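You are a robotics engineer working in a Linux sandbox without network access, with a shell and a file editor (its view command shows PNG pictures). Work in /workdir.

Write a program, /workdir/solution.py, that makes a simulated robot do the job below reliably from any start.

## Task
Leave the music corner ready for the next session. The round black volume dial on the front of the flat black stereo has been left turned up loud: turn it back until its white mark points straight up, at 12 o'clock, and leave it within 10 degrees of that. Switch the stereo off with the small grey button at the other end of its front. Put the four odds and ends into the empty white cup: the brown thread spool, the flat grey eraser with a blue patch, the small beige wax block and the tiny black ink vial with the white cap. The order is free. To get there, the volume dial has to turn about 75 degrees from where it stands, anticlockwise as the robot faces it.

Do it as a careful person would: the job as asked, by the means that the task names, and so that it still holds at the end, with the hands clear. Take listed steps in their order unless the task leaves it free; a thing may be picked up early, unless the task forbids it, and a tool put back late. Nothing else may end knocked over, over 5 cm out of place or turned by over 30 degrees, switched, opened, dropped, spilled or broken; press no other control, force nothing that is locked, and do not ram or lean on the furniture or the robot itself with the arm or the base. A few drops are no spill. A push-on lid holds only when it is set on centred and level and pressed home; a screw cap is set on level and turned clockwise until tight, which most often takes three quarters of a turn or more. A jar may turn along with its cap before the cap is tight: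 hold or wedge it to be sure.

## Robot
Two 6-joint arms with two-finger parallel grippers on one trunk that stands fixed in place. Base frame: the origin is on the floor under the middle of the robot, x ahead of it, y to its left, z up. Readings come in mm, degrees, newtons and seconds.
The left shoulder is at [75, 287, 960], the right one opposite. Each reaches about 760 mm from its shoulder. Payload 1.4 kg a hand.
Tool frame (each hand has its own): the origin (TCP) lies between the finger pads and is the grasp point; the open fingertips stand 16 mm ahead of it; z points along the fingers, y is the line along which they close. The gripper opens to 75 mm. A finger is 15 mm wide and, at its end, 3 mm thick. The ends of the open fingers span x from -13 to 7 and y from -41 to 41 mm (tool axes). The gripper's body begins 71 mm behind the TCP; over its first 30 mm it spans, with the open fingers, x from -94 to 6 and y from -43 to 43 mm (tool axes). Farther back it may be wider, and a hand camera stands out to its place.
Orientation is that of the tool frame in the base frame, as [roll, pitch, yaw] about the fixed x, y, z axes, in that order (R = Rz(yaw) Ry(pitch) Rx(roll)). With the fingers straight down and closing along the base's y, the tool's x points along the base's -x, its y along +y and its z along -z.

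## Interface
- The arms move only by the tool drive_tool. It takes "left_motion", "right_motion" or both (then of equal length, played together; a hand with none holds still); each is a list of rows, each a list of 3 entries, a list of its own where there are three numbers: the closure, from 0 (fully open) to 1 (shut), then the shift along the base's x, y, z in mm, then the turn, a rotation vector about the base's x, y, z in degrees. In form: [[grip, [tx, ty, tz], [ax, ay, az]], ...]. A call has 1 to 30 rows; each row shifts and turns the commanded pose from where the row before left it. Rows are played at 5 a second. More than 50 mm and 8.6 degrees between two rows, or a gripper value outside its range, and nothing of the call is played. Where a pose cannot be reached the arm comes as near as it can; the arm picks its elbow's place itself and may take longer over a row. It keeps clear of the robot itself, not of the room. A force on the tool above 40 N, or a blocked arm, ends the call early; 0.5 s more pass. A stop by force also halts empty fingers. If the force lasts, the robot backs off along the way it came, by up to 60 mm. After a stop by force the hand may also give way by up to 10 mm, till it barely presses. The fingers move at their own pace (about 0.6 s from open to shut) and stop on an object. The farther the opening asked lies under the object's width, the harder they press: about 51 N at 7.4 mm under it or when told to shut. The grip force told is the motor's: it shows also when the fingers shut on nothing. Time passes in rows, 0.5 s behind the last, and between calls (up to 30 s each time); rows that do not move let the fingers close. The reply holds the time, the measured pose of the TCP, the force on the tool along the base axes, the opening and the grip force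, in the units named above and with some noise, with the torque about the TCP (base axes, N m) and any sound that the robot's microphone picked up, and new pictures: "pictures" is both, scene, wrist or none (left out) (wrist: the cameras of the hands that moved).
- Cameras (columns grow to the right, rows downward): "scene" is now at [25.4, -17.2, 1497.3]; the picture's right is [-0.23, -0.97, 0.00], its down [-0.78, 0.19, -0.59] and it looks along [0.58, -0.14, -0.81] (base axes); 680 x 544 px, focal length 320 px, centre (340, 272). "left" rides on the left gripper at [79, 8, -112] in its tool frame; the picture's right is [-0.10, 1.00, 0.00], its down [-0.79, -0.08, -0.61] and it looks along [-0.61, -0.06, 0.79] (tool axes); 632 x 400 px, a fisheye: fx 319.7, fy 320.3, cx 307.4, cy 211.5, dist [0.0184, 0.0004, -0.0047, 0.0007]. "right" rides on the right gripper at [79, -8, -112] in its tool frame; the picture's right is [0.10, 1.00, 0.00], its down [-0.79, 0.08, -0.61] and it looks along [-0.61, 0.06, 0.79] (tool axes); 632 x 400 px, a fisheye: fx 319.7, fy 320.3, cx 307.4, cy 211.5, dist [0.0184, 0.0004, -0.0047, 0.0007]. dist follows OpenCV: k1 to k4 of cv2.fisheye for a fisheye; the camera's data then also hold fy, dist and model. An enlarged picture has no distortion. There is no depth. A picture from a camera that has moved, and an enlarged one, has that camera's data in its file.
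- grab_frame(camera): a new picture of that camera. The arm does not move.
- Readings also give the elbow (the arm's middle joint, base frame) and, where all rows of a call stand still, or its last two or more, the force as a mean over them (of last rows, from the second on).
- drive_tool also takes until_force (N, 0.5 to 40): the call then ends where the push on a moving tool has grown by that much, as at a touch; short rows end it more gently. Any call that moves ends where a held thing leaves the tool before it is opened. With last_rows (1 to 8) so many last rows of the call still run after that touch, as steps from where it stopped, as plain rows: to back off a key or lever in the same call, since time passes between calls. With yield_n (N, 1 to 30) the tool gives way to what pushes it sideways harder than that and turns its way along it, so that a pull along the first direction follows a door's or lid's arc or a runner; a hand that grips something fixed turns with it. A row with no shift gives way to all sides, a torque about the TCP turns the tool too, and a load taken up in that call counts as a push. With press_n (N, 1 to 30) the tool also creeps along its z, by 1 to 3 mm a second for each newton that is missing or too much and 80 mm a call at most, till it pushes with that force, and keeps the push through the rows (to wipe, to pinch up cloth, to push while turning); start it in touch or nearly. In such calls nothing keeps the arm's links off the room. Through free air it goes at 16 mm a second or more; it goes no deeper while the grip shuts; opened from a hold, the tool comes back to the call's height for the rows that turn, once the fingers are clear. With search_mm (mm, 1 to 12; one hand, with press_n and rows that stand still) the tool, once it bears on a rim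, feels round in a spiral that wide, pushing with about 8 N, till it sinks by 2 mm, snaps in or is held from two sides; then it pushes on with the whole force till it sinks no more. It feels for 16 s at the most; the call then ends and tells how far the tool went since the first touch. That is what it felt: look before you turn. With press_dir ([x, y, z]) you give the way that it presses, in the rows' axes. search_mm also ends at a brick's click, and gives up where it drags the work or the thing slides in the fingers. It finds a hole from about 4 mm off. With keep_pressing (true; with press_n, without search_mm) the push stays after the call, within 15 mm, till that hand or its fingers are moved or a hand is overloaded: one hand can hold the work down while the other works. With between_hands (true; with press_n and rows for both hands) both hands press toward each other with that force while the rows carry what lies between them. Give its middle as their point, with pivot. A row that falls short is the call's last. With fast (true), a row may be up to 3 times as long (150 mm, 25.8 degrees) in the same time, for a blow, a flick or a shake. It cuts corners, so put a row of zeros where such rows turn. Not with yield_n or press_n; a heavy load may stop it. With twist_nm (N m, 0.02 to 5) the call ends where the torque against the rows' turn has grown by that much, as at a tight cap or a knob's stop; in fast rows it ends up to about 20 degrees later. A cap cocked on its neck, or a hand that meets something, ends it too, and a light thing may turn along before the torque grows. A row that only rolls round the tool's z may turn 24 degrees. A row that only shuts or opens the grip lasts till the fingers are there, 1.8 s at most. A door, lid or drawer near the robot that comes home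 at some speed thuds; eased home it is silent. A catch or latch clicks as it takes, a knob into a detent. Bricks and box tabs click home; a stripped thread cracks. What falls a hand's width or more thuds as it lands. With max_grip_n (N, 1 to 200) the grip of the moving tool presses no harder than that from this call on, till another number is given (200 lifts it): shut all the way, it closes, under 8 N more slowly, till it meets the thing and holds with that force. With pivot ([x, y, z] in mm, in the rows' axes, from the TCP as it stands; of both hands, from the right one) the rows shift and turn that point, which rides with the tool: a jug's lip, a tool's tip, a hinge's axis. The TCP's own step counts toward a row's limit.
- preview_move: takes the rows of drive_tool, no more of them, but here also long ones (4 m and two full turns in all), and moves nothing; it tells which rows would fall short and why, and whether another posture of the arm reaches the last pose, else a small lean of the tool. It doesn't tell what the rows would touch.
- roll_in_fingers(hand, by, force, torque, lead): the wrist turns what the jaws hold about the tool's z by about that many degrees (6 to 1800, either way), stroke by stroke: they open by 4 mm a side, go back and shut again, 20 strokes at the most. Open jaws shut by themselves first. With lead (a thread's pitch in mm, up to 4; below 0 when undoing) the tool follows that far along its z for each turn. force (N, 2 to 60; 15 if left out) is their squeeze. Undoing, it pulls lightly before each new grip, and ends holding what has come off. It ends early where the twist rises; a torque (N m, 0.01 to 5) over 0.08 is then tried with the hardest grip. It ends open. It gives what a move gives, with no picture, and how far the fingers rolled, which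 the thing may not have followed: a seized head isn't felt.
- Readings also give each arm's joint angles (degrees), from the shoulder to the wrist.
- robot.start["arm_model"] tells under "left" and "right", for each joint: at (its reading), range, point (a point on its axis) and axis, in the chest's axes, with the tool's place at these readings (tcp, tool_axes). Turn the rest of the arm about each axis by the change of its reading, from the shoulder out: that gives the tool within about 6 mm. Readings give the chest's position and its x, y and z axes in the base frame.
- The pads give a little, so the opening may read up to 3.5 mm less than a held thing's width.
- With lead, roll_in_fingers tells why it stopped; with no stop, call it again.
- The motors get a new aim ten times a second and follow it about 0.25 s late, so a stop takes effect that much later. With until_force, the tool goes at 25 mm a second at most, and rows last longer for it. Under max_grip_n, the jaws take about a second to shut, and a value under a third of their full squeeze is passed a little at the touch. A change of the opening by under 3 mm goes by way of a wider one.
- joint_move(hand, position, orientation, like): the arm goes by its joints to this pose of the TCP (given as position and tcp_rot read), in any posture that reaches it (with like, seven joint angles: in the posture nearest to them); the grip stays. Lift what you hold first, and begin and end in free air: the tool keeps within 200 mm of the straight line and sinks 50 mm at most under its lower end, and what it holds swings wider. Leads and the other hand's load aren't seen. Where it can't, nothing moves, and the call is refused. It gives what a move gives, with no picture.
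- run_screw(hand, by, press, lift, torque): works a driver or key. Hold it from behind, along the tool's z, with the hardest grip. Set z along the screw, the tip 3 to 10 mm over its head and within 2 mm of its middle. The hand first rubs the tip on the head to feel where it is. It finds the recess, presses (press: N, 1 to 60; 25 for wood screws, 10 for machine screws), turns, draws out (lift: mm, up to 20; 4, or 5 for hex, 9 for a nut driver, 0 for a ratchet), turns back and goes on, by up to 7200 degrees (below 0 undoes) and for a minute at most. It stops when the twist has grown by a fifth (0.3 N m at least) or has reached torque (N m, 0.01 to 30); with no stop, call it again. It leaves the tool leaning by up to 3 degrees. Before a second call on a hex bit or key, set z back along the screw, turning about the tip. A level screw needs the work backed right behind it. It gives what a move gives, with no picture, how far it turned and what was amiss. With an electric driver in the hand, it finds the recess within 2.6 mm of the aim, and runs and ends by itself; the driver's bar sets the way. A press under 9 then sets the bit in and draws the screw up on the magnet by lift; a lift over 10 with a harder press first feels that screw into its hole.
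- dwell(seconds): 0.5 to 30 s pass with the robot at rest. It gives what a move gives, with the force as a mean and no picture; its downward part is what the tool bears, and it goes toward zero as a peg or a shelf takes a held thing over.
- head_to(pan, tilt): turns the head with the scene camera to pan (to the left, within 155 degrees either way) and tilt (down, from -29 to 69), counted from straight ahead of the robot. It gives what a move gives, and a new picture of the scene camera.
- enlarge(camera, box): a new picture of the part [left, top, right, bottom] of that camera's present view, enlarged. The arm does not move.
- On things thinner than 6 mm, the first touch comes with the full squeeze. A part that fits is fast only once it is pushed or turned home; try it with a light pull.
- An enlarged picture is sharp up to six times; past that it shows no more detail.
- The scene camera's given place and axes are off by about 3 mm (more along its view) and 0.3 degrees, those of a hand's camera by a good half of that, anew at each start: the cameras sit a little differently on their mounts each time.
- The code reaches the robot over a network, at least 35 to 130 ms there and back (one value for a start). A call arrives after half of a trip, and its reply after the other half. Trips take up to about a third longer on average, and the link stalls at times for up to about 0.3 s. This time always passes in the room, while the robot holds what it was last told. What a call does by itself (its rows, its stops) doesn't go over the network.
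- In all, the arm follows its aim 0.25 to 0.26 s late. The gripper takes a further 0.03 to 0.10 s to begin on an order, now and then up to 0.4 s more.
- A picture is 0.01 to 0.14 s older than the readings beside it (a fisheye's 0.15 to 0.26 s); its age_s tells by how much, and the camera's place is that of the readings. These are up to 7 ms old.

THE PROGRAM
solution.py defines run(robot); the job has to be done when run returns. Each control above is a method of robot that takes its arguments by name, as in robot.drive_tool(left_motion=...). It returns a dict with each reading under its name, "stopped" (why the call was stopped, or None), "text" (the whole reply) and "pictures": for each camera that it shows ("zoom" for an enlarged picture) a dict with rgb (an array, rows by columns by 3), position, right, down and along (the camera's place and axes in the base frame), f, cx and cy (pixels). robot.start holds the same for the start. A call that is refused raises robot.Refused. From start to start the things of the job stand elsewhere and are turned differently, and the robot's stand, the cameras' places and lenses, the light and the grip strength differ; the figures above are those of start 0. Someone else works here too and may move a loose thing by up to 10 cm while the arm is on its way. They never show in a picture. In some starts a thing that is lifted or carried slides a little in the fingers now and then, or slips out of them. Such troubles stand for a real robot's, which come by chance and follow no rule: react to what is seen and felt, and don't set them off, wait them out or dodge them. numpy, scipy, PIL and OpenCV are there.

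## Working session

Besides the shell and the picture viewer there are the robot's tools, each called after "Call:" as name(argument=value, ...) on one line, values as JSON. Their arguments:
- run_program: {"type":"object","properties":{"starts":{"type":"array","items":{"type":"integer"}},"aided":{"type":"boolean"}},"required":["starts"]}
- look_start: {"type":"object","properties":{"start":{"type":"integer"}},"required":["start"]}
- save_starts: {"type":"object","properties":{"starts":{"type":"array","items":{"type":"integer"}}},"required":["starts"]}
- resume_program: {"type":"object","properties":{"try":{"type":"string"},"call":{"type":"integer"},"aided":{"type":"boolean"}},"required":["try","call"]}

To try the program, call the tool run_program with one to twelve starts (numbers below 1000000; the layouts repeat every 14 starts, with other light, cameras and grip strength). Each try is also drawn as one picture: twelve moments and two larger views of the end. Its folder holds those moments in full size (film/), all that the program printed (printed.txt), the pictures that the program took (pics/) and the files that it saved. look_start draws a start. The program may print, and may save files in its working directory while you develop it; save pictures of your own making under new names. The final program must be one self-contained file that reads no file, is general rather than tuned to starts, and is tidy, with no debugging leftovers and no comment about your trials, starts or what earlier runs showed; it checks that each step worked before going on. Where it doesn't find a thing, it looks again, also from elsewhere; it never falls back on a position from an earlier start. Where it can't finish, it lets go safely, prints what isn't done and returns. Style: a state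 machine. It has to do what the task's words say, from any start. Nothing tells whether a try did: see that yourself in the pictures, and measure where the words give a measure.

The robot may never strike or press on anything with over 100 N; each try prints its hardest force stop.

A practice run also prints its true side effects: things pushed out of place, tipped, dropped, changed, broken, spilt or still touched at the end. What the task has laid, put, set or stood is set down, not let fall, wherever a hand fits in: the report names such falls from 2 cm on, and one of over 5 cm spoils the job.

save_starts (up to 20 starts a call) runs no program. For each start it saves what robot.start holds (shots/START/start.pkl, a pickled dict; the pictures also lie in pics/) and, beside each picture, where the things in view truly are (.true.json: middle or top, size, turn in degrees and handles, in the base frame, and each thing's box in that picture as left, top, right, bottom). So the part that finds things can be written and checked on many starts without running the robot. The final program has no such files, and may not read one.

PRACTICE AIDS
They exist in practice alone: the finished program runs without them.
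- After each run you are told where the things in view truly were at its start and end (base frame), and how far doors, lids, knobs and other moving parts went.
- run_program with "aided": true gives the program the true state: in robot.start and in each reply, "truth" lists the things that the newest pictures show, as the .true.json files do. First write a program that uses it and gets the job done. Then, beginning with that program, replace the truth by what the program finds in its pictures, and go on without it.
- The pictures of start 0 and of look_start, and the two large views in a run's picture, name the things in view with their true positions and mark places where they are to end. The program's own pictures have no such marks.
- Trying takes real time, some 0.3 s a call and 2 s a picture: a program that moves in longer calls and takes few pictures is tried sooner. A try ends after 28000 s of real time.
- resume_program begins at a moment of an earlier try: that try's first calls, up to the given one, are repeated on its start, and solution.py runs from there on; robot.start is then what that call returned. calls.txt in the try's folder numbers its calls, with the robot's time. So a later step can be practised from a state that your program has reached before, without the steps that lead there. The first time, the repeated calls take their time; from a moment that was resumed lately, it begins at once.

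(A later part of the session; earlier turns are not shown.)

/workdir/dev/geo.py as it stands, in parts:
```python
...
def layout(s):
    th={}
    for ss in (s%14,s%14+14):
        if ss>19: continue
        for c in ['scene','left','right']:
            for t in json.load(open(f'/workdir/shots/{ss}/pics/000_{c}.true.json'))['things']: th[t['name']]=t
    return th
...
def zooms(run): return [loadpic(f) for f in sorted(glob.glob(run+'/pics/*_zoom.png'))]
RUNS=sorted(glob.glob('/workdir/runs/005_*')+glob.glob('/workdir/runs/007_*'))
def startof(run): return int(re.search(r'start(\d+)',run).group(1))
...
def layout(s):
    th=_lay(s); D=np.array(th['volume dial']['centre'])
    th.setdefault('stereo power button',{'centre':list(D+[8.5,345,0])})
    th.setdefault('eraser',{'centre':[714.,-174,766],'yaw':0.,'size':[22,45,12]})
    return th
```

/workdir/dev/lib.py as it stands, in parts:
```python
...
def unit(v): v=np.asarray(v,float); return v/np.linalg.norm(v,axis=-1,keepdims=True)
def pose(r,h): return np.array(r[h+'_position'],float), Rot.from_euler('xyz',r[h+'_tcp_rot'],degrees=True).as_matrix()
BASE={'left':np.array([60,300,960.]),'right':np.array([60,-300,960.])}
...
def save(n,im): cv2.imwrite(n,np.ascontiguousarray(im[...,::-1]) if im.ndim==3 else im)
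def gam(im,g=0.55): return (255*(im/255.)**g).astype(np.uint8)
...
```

View /workdir/dev/o.png

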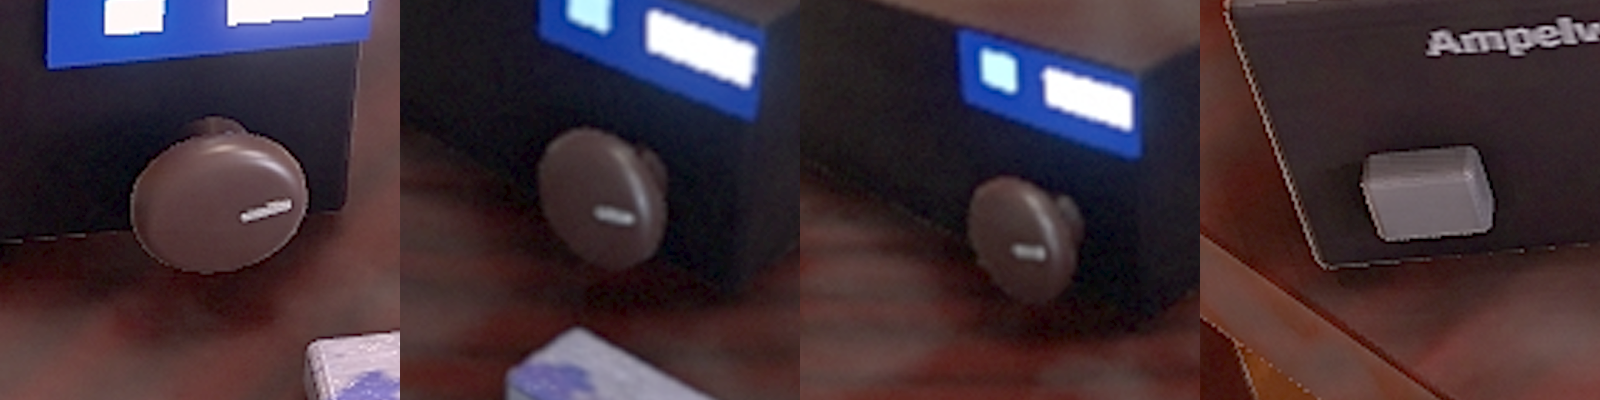

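```bash
mkdir -p /workdir/parts; cd /workdir/parts; cat > p1_base.py <<'EOF'
import itertools
from dataclasses import dataclass

import cv2
import numpy as np
from scipy.spatial.transform import Rotation

# Lengths are in mm, angles in degrees, all in the base frame unless said otherwise.
X, Y, Z = np.eye(3)
DESK = 760.0
WORK_AREA = (300.0, 900.0, -520.0, 320.0)  # x and y limits of the part of the desk that is searched

CUP_R, CUP_INNER_R, CUP_H, CUP_FLOOR = 42.0, 38.5, 72.0, 6.0
STEREO_W, STEREO_D, STEREO_H = 400.0, 260.0, 72.0
# Places on the stereo: depth behind its front, to the left of its middle, above the desk.
DIAL_AT, DIAL_R = np.array([-11.0, -171.0, 26.0]), 16.0
BUTTON_AT = np.array([-5.0, 174.0, 26.0])


def turn(vector):
    """Rotation matrices of rotation vectors."""
    return Rotation.from_rotvec(vector, degrees=True).as_matrix()


def spin(axis, angles):
    return turn(np.multiply.outer(np.asarray(angles, float), axis))


def rotvec(matrix):
    return Rotation.from_matrix(matrix).as_rotvec(degrees=True)


def norm(v):
    return np.linalg.norm(v, axis=-1)


def unit(v):
    return v / norm(v)[..., None]


def dot(a, b):
    return (a * b).sum(-1)


def heading(v):
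    return np.degrees(np.arctan2(v[..., 1], v[..., 0]))


def grid(*values):
    return np.array(list(itertools.product(*values)), float)


def rings(*sections):
    """Points of a round body, from its (radius, height) sections."""
    angles = np.arange(24) * np.pi / 12
    return np.array([(r * np.cos(a), r * np.sin(a), z) for r, z in sections for a in angles])


def block(size, bevel):
    """Points of a block with bevelled edges."""
    half = np.array(size) / 2
    return np.vstack([grid((-1, 1), (-1, 1), (-1, 1)) * (half - bevel * (1 - axis)) for axis in np.eye(3)])


# ---------------------------------------------------------------- the things

@dataclass
class Kind:
    size: tuple   # along its own x, y and z
    parts: tuple  # (colour, points about its middle) of each convex part
    rests: tuple  # (its own direction that points up, turns about the vertical worth trying)
    round: bool = False


HALF_TURN, FULL_TURN = range(0, 180, 15), range(0, 360, 20)
KINDS = {
    "cup": Kind((84, 84, 72), (("white", rings((39, -36), (CUP_R, -30), (CUP_R, 36))),), ((Z, (0,)),), True),
    "wax": Kind((22, 22, 47), (("beige", block((22, 22, 47), 2.0)),),
                ((Z, range(0, 90, 15)), (X, HALF_TURN))),
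    "spool": Kind((26, 26, 36), (("brown", rings((12.5, -18), (12.5, 18))),),
                  ((Z, (0,)), (X, HALF_TURN)), True),
    "vial": Kind((22, 22, 37), (("black", rings((11, -18.5), (11, 5), (7, 10.5))),
                                ("cap", rings((8.5, 10.5), (8.5, 18.5)))),
                 ((Z, (0,)), (X, FULL_TURN), (-Z, (0,))), True),
    "eraser": Kind((22, 45, 12), (("lilac", block((22, 45, 12), 1.0)),),
                   ((Z, HALF_TURN), (X, HALF_TURN), (Y, HALF_TURN))),
    "stereo": Kind((0, STEREO_W, STEREO_H), (("panel", block((0, STEREO_W, STEREO_H), 0)),),
                   ((Z, range(-45, 46, 5)),)),
}
ODDS = ("wax", "spool", "vial", "eraser")


@dataclass
class Thing:
    name: str
    pos: np.ndarray
    rot: np.ndarray
    score: float = 0.0

    @property
    def kind(self):
        return KINDS[self.name]

    @property
    def points(self):
        return self.pos + np.vstack([points for _, points in self.kind.parts]) @ self.rot.T

    @property
    def upright(self):
        return abs(self.rot[2, 2]) > 0.7

    def moved(self, shift=0.0, by=0.0):
        return Thing(self.name, self.pos + shift, spin(Z, by) @ self.rot, self.score)

    def place(self, offset):
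        """A place given on the thing, its height counted from the desk."""
        return np.array([*self.pos[:2], DESK]) + self.rot @ offset


def resting(name, up, yaw):
    """The thing at rest on the desk with its own direction `up` pointing up, at x = y = 0."""
    lay = Rotation.align_vectors([Z], [up])[0].as_matrix()
    return Thing(name, Z * (DESK + abs(up @ KINDS[name].size) / 2), spin(Z, yaw) @ lay)


EOF
cat > p2_vision.py <<'EOF'
# ---------------------------------------------------------------- seeing

# Ranges of log brightness, log red/green and log blue/green, each counted from the desk's own colour.
COLOURS = {
    "white": ((0.25, 3.0), (-0.60, -0.17), (-0.05, 0.30)),
    "cap": ((0.65, 3.0), (-0.60, -0.17), (-0.08, 0.12)),
    "beige": ((0.25, 2.0), (-0.62, -0.20), (-0.40, -0.06)),
    "brown": ((-0.05, 1.3), (-0.22, 0.15), (-0.34, -0.075)),
    "lilac": ((0.25, 2.0), (-0.62, -0.17), (0.11, 1.0)),
    "black": ((-1.6, 0.55), (-0.62, -0.22), (-0.12, 0.25)),
    "panel": ((-2.0, -0.30), (-0.80, -0.12), (-0.12, 2.0)),
}
COLOUR_EDGE = (0.20, 0.08, 0.05)


class View:
    """A picture with its camera."""

    def __init__(self, picture):
        self.rgb = picture["rgb"].astype(np.float32)
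        self.pos = np.array(picture["position"], float)
        self.rot = np.array([picture["right"], picture["down"], picture["along"]], float).T
        self.focal = np.array([picture["f"], picture.get("fy", picture["f"])], float)
        self.centre = np.array([picture["cx"], picture["cy"]], float) - 0.5
        self.dist = picture["dist"] if picture.get("model") == "fisheye" else None
        self.clear = np.ones(self.rgb.shape[:2], np.float32)  # 0 where the hand is in the way
        self._tones, self._colours = None, {}

    def _fisheye(self, angle):
        return 1 + sum(k * angle ** (2 * i + 2) for i, k in enumerate(self.dist))

    def project(self, points):
        local = (np.asarray(points, float) - self.pos) @ self.rot
        if self.dist is None:
            scale = 1 / np.maximum(local[..., 2], 1.0)
        else:
            off = norm(local[..., :2]) + 1e-9
            angle = np.minimum(np.arctan2(off, local[..., 2]), 1.6)
            scale = angle * self._fisheye(angle) / off
        return self.centre + self.focal * local[..., :2] * scale[..., None]

    def rays(self, pixels):
        xy = (np.asarray(pixels, float) - self.centre) / self.focal
        if self.dist is None:
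            return unit(np.concatenate([xy, np.ones_like(xy[..., :1])], -1)) @ self.rot.T
        bent = norm(xy)[..., None] + 1e-9
        angle = bent
        for _ in range(5):
            angle = bent / self._fisheye(angle)
        return np.concatenate([np.sin(angle) * xy / bent, np.cos(angle)], -1) @ self.rot.T

    def hit(self, pixels, point, normal=Z):
        """Where the pixels' rays meet a plane."""
        rays = self.rays(pixels)
        return self.pos + rays * (((point - self.pos) @ normal) / (rays @ normal))[..., None]

    def sample(self, image, points):
        """An image's values at a 2-D array of places in the room; 0 outside the picture."""
        return cv2.remap(image, self.project(points).astype(np.float32), None, cv2.INTER_LINEAR)

    def outline(self, points, origin=(0, 0), shape=None):
        """Mask of a convex body's outline in a window of the picture."""
        mask = np.zeros(shape or self.clear.shape, np.uint8)
        pixels = np.clip(self.project(points) - origin, -3000, 3000)
        cv2.fillConvexPoly(mask, cv2.convexHull(np.round(pixels * 16).astype(np.int32)), 1, shift=4)
        return mask.astype(np.float32)

    @property
    def tones(self):
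        """Log brightness and hues, counted from the desk's, which takes out exposure and colour cast."""
        if self._tones is None:
            r, g, b = np.log(cv2.GaussianBlur(self.rgb, (0, 0), 0.8) + 6).transpose(2, 0, 1)
            tones = np.dstack([g, r - g, b - g])
            x0, x1, y0, y1 = WORK_AREA
            places = grid(np.arange(x0, x1, 5), np.arange(y0, y1, 5), [DESK])[None]
            seen = self.sample(tones, places)[self.sample(self.clear, places) > 0.99]
            wood = seen[(seen[:, 1] > 0.2) & (seen[:, 1] < 0.75) & (np.abs(seen[:, 2] + 0.05) < 0.14)]
            self._tones = tones - np.median(wood if len(wood) > 20 else tones.reshape(-1, 3), 0)
        return self._tones

    def colour(self, name):
        """How well each pixel has that colour, from 0 to 1."""
        if name not in self._colours:
            low, high = np.array(COLOURS[name], np.float32).T
            inside = np.minimum(self.tones - low, high - self.tones) / np.float32(COLOUR_EDGE)
            self._colours[name] = np.clip(inside + 0.5, 0, 1).min(-1)
        return self._colours[name]


def climb(score, start, steps, rounds=4):
    """Pattern search for the values with the highest score; a step of 0 holds a value."""
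    best, steps = np.array(start, float), np.diag(np.array(steps, float))
    top = score(best)
    for _ in range(rounds):
        for _ in range(8):
            before = top
            for step in (s * sign for s in steps if s.any() for sign in (1, -1)):
                value = score(best + step)
                if value > top:
                    best, top = best + step, value
            if top == before:
                break
        steps /= 2
    return best, top


def visible(view, hiders):
    known = view.clear.copy()
    for hider in hiders:
        known *= 1 - cv2.dilate(view.outline(hider.points), np.ones((5, 5), np.uint8))
    return known


def overlap(view, thing, known, margin=0.22):
    """How well the thing's outline and colours match the picture, from 0 to 1."""
    pixels = view.project(thing.points)
    pad = margin * np.ptp(pixels, axis=0).min() + 2
    x0, y0 = np.maximum(pixels.min(0) - pad, 0).astype(int)
    x1, y1 = np.minimum(pixels.max(0) + pad, known.shape[::-1]).astype(int)
    if min(x1 - x0, y1 - y0) < 4:
        return 0.0
    window = np.s_[y0:y1, x0:x1]
    known = known[window]
    if thing.name == "cup":
        known = known * (1 - view.outline(thing.pos + rings((CUP_R - 8, CUP_H / 2)), (x0, y0), known.shape))
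    parts = sorted(((colour, thing.pos + points @ thing.rot.T) for colour, points in thing.kind.parts),
                   key=lambda part: norm(part[1].mean(0) - view.pos))
    covered, scores = np.zeros_like(known), []
    for colour, points in parts:
        mask = view.outline(points, (x0, y0), known.shape) * (1 - covered)
        covered += mask
        shown = view.colour(colour)[window] * known
        both, mine = (shown * mask).sum(), (mask * known).sum()
        stray = (shown * (1 - mask)).sum() * (0.25 if colour == "black" else 1.0)
        scores.append(both / (mine + stray + 1e-6))
    whole = cv2.contourArea(cv2.convexHull(pixels.astype(np.float32)))
    in_sight = (covered * known).sum() / (whole + 1e-6)
    return float(np.prod(scores) ** (1 / len(scores)) * min(1.0, in_sight / 0.35) * min(1.0, 0.8 + 0.3 * in_sight))


def fit(view, thing, known, step=4.0):
    """The thing shifted and turned on the desk to where it matches the picture best."""
    turns = 0 if thing.kind.round and thing.upright else 2.0 if thing.name == "stereo" else 10.0
    best, top = climb(lambda v: overlap(view, thing.moved(np.array([v[0], v[1], 0]), v[2]), known),
                      (0, 0, 0), (step, step, turns), rounds=5)
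    found = thing.moved(np.array([best[0], best[1], 0]), best[2])
    found.score = top
    return found


def find(view, name, hiders=(), least=0.55):
    """The best match for a thing anywhere on the desk, however it rests; None if there is none."""
    kind, known = KINDS[name], visible(view, hiders)
    colour, part = kind.parts[-1]
    mask = (view.colour(colour) * known > 0.5).astype(np.uint8)
    mask = cv2.morphologyEx(mask, cv2.MORPH_CLOSE, np.ones((3, 3), np.uint8))
    mask = cv2.morphologyEx(mask, cv2.MORPH_OPEN, np.ones((5, 5), np.uint8))
    _, _, stats, centres = cv2.connectedComponentsWithStats(mask)
    poses = [[resting(name, up, yaw) for yaw in yaws] for up, yaws in kind.rests]
    x0, x1, y0, y1 = WORK_AREA

    def put(pose, pixel):
        middle = pose.pos + pose.rot @ part.mean(0)
        return pose.moved(view.hit(pixel, middle) - middle)

    best = None
    for area, centre in zip(stats[1:, cv2.CC_STAT_AREA], centres[1:]):
        guess = put(poses[0][len(poses[0]) // 2], centre)
        if view.rays(centre)[2] > -0.15 or not (x0 < guess.pos[0] < x1 and y0 < guess.pos[1] < y1):
            continue
        if not 0.2 < area / (view.outline(guess.pos + part @ guess.rot.T).sum() + 1) < 3:
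            continue
        for rank, rest in enumerate(poses):
            tries = sorted((put(pose, centre) for pose in rest), key=lambda t: -overlap(view, t, known))
            for thing in tries[:2]:
                if overlap(view, thing, known) > 0.4 * least:
                    thing = fit(view, thing, known, 8.0 if name in ("cup", "stereo") else 4.0)
                    thing.score -= 0.04 * rank
                    if best is None or thing.score > best.score:
                        best = thing
    return best if best is not None and best.score > least else None


EOF
cd ../dev; cat > build.sh <<'EOF'
#!/bin/sh
cat /workdir/parts/p*.py > /workdir/dev/sol.py
EOF
chmod +x build.sh; ./build.sh; cat > v1.py <<'EOF'
import geo, numpy as np, time, cv2
from sol import *
np.set_printoptions(precision=1,suppress=True,linewidth=200)
NM={'cup':'mixing cup','wax':'wax block','spool':'thread spool','vial':'ink vial','eraser':'eraser'}
for run in geo.RUNS:
    th=geo.layout(geo.startof(run)); v=View(geo.zooms(run)[1]); t0=time.time()
    cup=find(v,'cup'); F={'cup':cup}
    for n in ODDS: F[n]=find(v,n,[cup] if cup else [])
    st=find(View(geo.zooms(run)[0]),'stereo')
    E={n:(t.pos-th[NM[n]]['centre'])[:2] for n,t in F.items() if t}
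    m=np.median(list(E.values()),0); line=f'{geo.startof(run)} {time.time()-t0:.1f}s {m} '
    for n,t in F.items():
        if not t: line+=f'| {n} NONE '; continue
        line+=f'| {n[:2]} {t.score:.2f} {E[n]-m}'+('' if t.upright else 'LYING')
        if n in('wax','eraser'): line+=' %.0f'%((heading(t.rot[:,0])-th[NM[n]]['yaw']+45)%90-45)
    if st: line+=f'| st {st.score:.2f} {(st.pos-th["volume dial"]["centre"]-[8,171,0])[:2]-m} {heading(st.rot[:,0]):.1f}'
    print(line)
v=View(geo.zooms(geo.RUNS[5])[0])
ims=[v.rgb.astype(np.uint8)]+[(np.dstack([v.colour(c) for c in cs])*255).astype(np.uint8) for cs in (('brown','beige','lilac'),('white','black','panel'))]
geo.save('o.png',np.hstack([i[:450,:560] for i in ims]))
EOF
python3 v1.py
```

```text
0 1.4s [ 2.5 -4. ] | cu 0.74 [-0.4  0. ]| wa 0.71 [1.7 1.6] 19| sp 0.69 [ 0.8 -0.5]| vi 0.64 [-1.6  1.3]| er 0.88 [ 0.  -0.2] -4
10 2.0s [ 4.5 -1.6] | cu 0.86 [ 0.  -0.4]| wa 0.93 [-2.4  0.5] 3| sp 0.80 [0.8 2.2]| vi 0.63 [-3.3  0. ]| er 0.77 [ 1.1 -2.1] -4| st 0.60 [3.6 5. ] -0.5
15 2.1s [3.2 4.6] | cu 0.72 [  19.7 -314.5]| wa 0.92 [-2.4  0.2] -2| sp 0.78 [0.1 0.7]| vi 0.59 [-3.2 -1.3]| er 0.83 [0. 0.] -1| st 0.56 [5.1 6.2] -1.4
30 2.0s [2.1 2.7] | cu 0.79 [-0.4 -0.1]| wa 0.87 [0.  0.4] -2| sp 0.58 [3.  0.5]| vi 0.62 [-1.6  0. ]| er 0.76 [ 0.3 -0.6] 0| st 0.60 [6.  3.8] -1.4
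31 1.3s [ 1.5 -0.5] | cu 0.85 [-1.5  0. ]| wa 0.83 [ 0.1 -0.2] 8| sp 0.75 [10.5 -6.4]LYING| vi 0.57 [-1.6  0.2]| er 0.73 [0.  0.2] 4| st 0.59 [3.4 2. ] -0.9
32 1.4s [ 5.3 -2. ] | cu 0.80 [-0.  -0.6]| wa 0.86 [ 0.4 -0.4] -4| sp 0.84 [1.5 0. ]| vi 0.65 [-1.7  0.8]| er 0.93 [0.  0.5] -0
33 2.1s [-2.6  2.2] | cu 0.80 [ 0.1 -0.3]| wa 0.80 [1.5 0.3] 7| sp 0.58 [-65.6 133. ]LYING| vial NONE | er 0.86 [-0.1 -0.6] 3| st 0.58 [4.9 1.4] -1.4
34 1.9s [2.6 1.1] | cu 0.81 [-0.3 -0.4]| wa 0.90 [ 0.  -0.3] -3| sp 0.57 [-61.9  97.2]LYING| vi 0.58 [278.2 345.3]LYING| er 0.80 [1.4 0. ] -2| st 0.56 [5.7 3.4] -1.5
35 1.2s [ 8.9 -8.5] | cu 0.84 [0.8 0. ]| wa 0.87 [-1.9  0.5] -4| sp 0.75 [0.  3.1]| vi 0.58 [-1.7 -0.9]| er 0.86 [ 2.4 -0.9] 0| st 0.57 [7.5 5.7] -1.0
36 1.2s [12.3  0.6] | cu 0.88 [0. 0.]| wa 0.86 [-0.2 -0.5] 4| sp 0.77 [0.8 2.5]| vi 0.65 [-2.   0.3]| er 0.88 [ 0.6 -0.3] 0| st 0.58 [6.7 4.7] -1.5
37 1.6s [-1.9  0.2] | cu 0.76 [0.  0.2]| wa 0.84 [-0.6 -0.2] -16| sp 0.77 [0.2 0. ]| vi 0.60 [-1.9  0.1]| er 0.81 [ 0.2 -0.4] 0
39 1.8s [ 2.4 -3.5] | cu 0.73 [-1.   0.7]| wa 0.91 [-0.6 -0.7] -2| sp 0.69 [0.6 0.8]| vial NONE | er 0.79 [ 1.2 -0.8] -0
40 2.6s [ 6.  -6.7] | cu 0.80 [-0.3 -0.5]| wa 0.81 [-0.5  0.6] 8| sp 0.68 [0.3 0.5]| vial NONE | er 0.83 [ 2.2 -3.6] -0| st 0.57 [4.5 1.9] -1.0
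41 2.0s [-11.9   2.5] | cu 0.72 [ 0.  -0.5]| wa 0.87 [ 1.9 -0.5] -1| sp 0.77 [1.2 0. ]| vi 0.60 [-0.7  1. ]| er 0.81 [-4.2  2. ]LYING 2| st 0.56 [2.5 3.6] -2.0
52 2.2s [-2.7  0.4] | cu 0.81 [ 0.  -0.8]| wa 0.93 [-0.9  0. ] -0| sp 0.81 [0.6 0. ]| vi 0.61 [-2.4  0.3]| er 0.77 [ 0.4 -0.4] 0| st 0.57 [3.8 3. ] -2.0
```

View /workdir/dev/o.png

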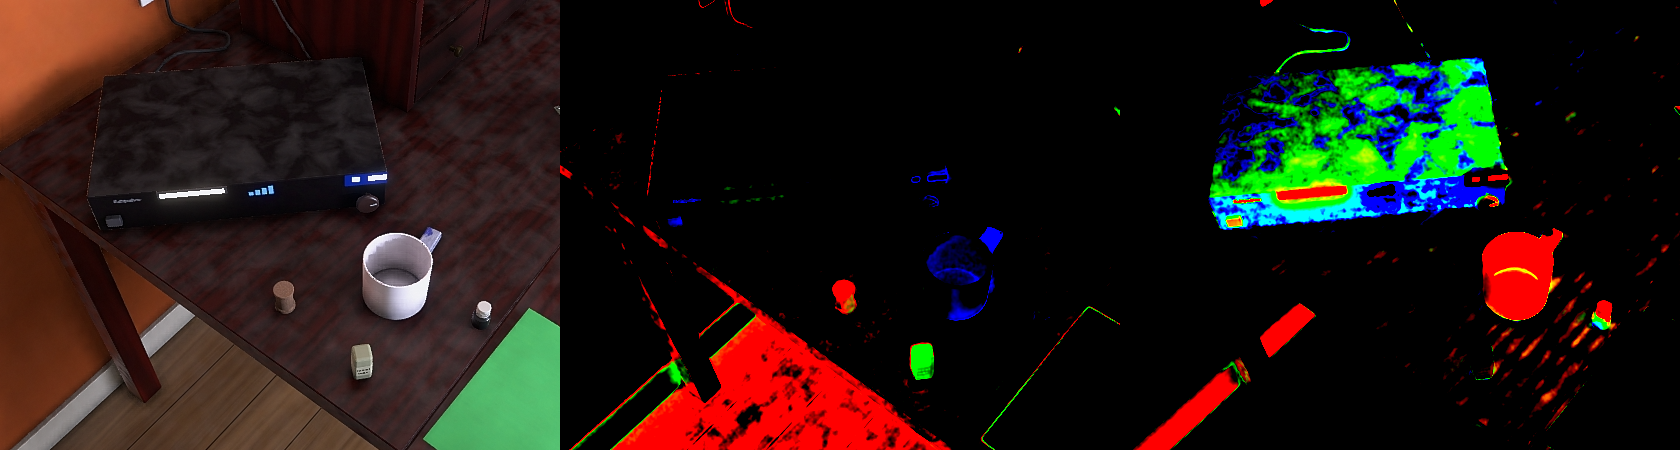

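```bash
cd /workdir/parts; cat > p3_desk.py <<'EOF'
class DeskMap:
    """The desk seen from above: its extent, and its grain, by which a hand camera's true place is found."""
    CELL = 1.5

    def __init__(self, views):
        x0, x1, y0, y1 = WORK_AREA
        xs, ys = np.arange(x0, x1, self.CELL), np.arange(y0, y1, self.CELL)
        self.places = grid(xs, ys, [DESK]).reshape(len(xs), len(ys), 3)
        self.grain = np.zeros((len(xs), len(ys), 2), np.float32)
        wood = np.zeros(self.grain.shape[:2], np.float32)
        for view in views:
            grain, usable = self._grain(view, np.ones(wood.shape, bool))
            self.grain[usable] = grain[usable]
            wood = np.maximum(wood, view.sample(view.colour("desk") * view.clear, self.places))
        wood = (cv2.blur(wood, (9, 9)) > 0.6).astype(np.uint8)
        wood = cv2.morphologyEx(wood, cv2.MORPH_OPEN, cv2.getStructuringElement(cv2.MORPH_ELLIPSE, (45, 45)))
        self.top = np.zeros_like(wood)
        if wood.any():
            cv2.fillConvexPoly(self.top, cv2.convexHull(cv2.findNonZero(wood)), 1)

    def holds(self, points):
        """Whether the desk lies under these points."""
        cell = np.round((points[..., :2] - self.places[0, 0, :2]) / self.CELL).astype(int)
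        cell = np.clip(cell, 0, np.array(self.top.shape) - 1)
        return self.top[cell[..., 0], cell[..., 1]] > 0

    def _grain(self, view, usable):
        """The picture laid flat on the desk, with only its fine and faint pattern left."""
        logs = np.log(view.sample(cv2.GaussianBlur(view.rgb, (0, 0), 0.8), self.places) + 6)
        bands = np.dstack([logs[..., 0], logs[..., 1:].mean(-1)])
        usable = usable & (view.sample(view.clear, self.places) > 0.99)

        def smooth(image, sigma):
            weight = usable.astype(np.float32)
            return cv2.GaussianBlur(image * weight[..., None], (0, 0), sigma) / (
                cv2.GaussianBlur(weight, (0, 0), sigma)[..., None] + 1e-4)

        strong = np.abs(smooth(bands, 0.8) - smooth(bands, 4)).max(-1) > 0.26
        usable &= cv2.dilate(strong.astype(np.uint8), np.ones((5, 5), np.uint8)) == 0
        fine = smooth(bands, 0.8) - smooth(bands, 4)
        fine /= np.sqrt(smooth(fine ** 2, 10)) + 0.01
        return np.clip(fine, -2.5, 2.5) * usable[..., None], usable

    def _matches(self, view, reach, most=110):
        """Rays of the camera, in its own axes, and the places on the desk whose grain they show."""
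        towards = self.places - view.pos
        grain, usable = self._grain(view, (self.top > 0) & (norm(towards) < 420) & (unit(towards)[..., 2] < -0.22))
        half = 11
        edge = half + reach
        cover = cv2.blur(usable.astype(np.float32), (2 * half + 1,) * 2)
        cells = np.argwhere(cover[edge:-edge:6, edge:-edge:6] > 0.7) * 6 + edge
        seen, true = [], []
        for i, j in np.random.default_rng(0).permutation(cells)[:most]:
            match = sum(cv2.matchTemplate(self.grain[i - edge:i + edge + 1, j - edge:j + edge + 1, k],
                                          grain[i - half:i + half + 1, j - half:j + half + 1, k],
                                          cv2.TM_CCOEFF_NORMED) for k in (0, 1)) / 2
            a, b = np.unravel_index(match.argmax(), match.shape)
            if match[a, b] > 0.4 and 0 < min(a, b) and max(a, b) < 2 * reach:
                peak = [(lo - hi) / (2 * (lo - 2 * mid + hi) - 1e-9)
                        for lo, mid, hi in (match[a - 1:a + 2, b], match[a, b - 1:b + 2])]
                seen.append(self.places[i, j])
                true.append(self.places[i, j, :2] + (np.array([a, b]) - reach + peak) * self.CELL)
        return unit(np.reshape(seen, (-1, 3)) - view.pos) @ view.rot, np.array(true)

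    def locate(self, view, tcp):
        """Moves the view to its true place. Gives that turn about the TCP and that shift, or None."""
        pos, rot = view.pos, view.rot
        prior = np.diag(1 / np.array([3.0, 3.0, 3.0, 6.0, 6.0, 6.0]) ** 2)
        rng, error = np.random.default_rng(0), np.zeros(6)

        def camera(e):
            return tcp + e[3:] + turn(e[:3]) @ (pos - tcp), turn(e[:3]) @ rot

        def misses(e):
            at, axes = camera(e)
            down = rays @ axes.T
            return (at + down * (DESK - at[2]) / down[:, 2:])[:, :2] - true

        for reach, slack in ((22, 4.0), (6, 2.0), (3, 1.4)):
            rays, true = self._matches(view, reach)
            if len(rays) < 10:
                break
            miss = misses(error)
            slope = np.stack([(misses(error + 0.01 * axis) - miss) / 0.01 for axis in np.eye(6)], -1)
            trios = rng.integers(len(rays), size=(500, 3))
            rows, right = slope[trios].reshape(-1, 6, 6), miss[trios].reshape(-1, 6, 1)
            steps = -np.linalg.solve(rows.mT @ rows + prior, rows.mT @ right + (prior @ error)[:, None])[..., 0]
            left = norm(miss + np.einsum("nij,kj->kni", slope, steps))
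            error = error + steps[np.exp(-0.5 * (left / slack) ** 2).sum(1).argmax()]
            for _ in range(6):
                miss = misses(error)
                weighted = (slope / (1 + (2 * norm(miss) / slack) ** 2)[:, None, None] ** 2).reshape(-1, 6)
                error = error - np.linalg.solve(weighted.T @ slope.reshape(-1, 6) + prior,
                                                weighted.T @ miss.ravel() + prior @ error)
            view.pos, view.rot = camera(error)
        else:
            agree = (norm(misses(error)) < slack).sum()
            if agree >= max(12, 0.5 * len(rays)) and norm(error[:3]) < 13 and norm(error[3:]) < 25:
                return turn(error[:3]), error[3:]
        view.pos, view.rot = pos, rot
        return None


EOF
sed -i 's/^    "white": ((0.25/    "desk": ((-0.9, 0.5), (-0.25, 0.5), (-0.085, 0.12)),\n&/' p2_vision.py
cd ../dev; ./build.sh; cat > v2.py <<'EOF'
import geo, numpy as np, time, cv2, pickle, os
from sol import *
np.set_printoptions(precision=1,suppress=True,linewidth=200)
ims=[]
for run in geo.RUNS:
    Zs=geo.zooms(run); t=time.time(); dm=DeskMap([View(Zs[0]),View(Zs[1])]); t0=time.time()-t
    im=View(Zs[0]).sample(View(Zs[0]).rgb,dm.places).astype(np.uint8); im=geo.gam(im); im[...,2]=np.where(dm.top,200,im[...,2]); ims.append(cv2.resize(im[::-1,::-1],None,fx=.5,fy=.5))
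    if not os.path.exists(run+'/out.pkl'): continue
    o=pickle.load(open(run+'/out.pkl','rb'))
    for n,h,r in o['views'][-3:]:
        t=time.time(); v=View(r['pictures'][h]); p,R=geo.pose(r,h); x=dm.locate(v,p)
        print(geo.startof(run),n[:5],'%.1fs'%(time.time()-t),x and (R.T@rotvec(x[0]),x[1]),end=' ')
    print()
geo.save('o.png',np.vstack([np.hstack(ims[i:i+5]) for i in (0,5,10)]))
EOF
python3 v2.py | sed 's/array//g'
```

```text
0 erase 1.7s (([0.4, 0.5, 1.4]), ([ 2.1, -0.7, -2.2])) 0 butto 2.0s (([-3.2,  1.1, -0.4]), ([ 4.3, -7. , -4.4])) 0 butto 2.0s (([-2.8,  1.4, -0.3]), ([  4.3, -10.6,  -5.1])) 
10 erase 1.7s (([-0.2, -0.8,  1.5]), ([-1.6, -4.4,  1. ])) 10 butto 1.6s (([-0.6, -1.3, -2.5]), ([-6. ,  4.6,  3.2])) 10 butto 1.7s (([-0.6, -1.2, -2.2]), ([-6.6,  1.4,  3.1])) 
15 erase 1.7s (([-1.8, -0.8,  5.7]), ([-0.4,  7.3,  1.7])) 15 butto 1.4s (([-1.2, -0.4, -3.2]), ([-1.8,  7.1,  4.5])) 15 butto 1.5s (([-0.7, -0.4, -3.2]), ([-0.9,  4. ,  2.1])) 
30 threa 1.6s (([0.8, 0.2, 0.3]), ([ 1.8,  0.4, -1.5])) 30 wax b 1.7s (([ 0.6, -0. ,  0.1]), ([ 0.1,  2.8, -0.5])) 30 ink v 1.8s (([ 0. , -0.4,  0.2]), ([-0.3,  3.5,  0.1])) 
32 threa 1.4s (([-1.5, -3.1, -1.6]), ([ 2.4, -0.7,  4.1])) 32 wax b 1.9s (([-1.6, -3.2, -1.8]), ([1.8, 3.3, 2. ])) 32 ink v 1.7s (([-3.4, -2. , -1.1]), ([3.6, 0.4, 1.7])) 
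33 threa 2.1s (([0.2, 0.6, 0.6]), ([-3.7,  0.4, -1.6])) 33 wax b 1.4s (([-0.1,  0.1,  0.4]), ([-4. ,  3.7, -0.2])) 33 ink v 1.6s (([-0.5,  0.3,  0.4]), ([-3.1,  4.6,  0.1])) 
34 threa 1.3s (([ 0.5,  3. , -2.9]), ([  4.8,  -7.7, -11.8])) 34 wax b 1.4s (([ 0.1,  2.6, -2.8]), ([ 1.3, -2.9, -7.4])) 34 ink v 1.8s (([ 1.2,  2.2, -3.3]), ([ 0. ,  1. , -6.9])) 
36 threa 1.8s (([ 0.7,  3.1, -1.7]), ([ 10.2,  -6.4, -10. ])) 36 wax b 2.0s (([ 0.5,  2.6, -1.7]), ([ 6.4, -2.1, -4.4])) 36 ink v 2.0s (([ 1.5,  1.8, -2.1]), ([ 6.4,  0.2, -3.5])) 
37 threa 2.0s (([1.2, 2.8, 2.3]), ([ 0.1, -6.8, -8.8])) 37 wax b 2.0s (([1. , 2.7, 2.1]), ([-2.1, -5.2, -5.9])) 37 ink v 1.9s (([1.8, 1.7, 1.8]), ([-1.4, -2. , -5. ])) 
40 threa 1.5s (([1.8, 0.4, 0.9]), ([ 4. , -7.9, -1.6])) 40 wax b 1.3s (([1.7, 0.4, 1. ]), ([ 3.9, -7.7, -0.4])) 40 ink v 1.4s (([ 1. , -0.7,  0.9]), ([ 5.6, -4.4,  0.5])) 
```

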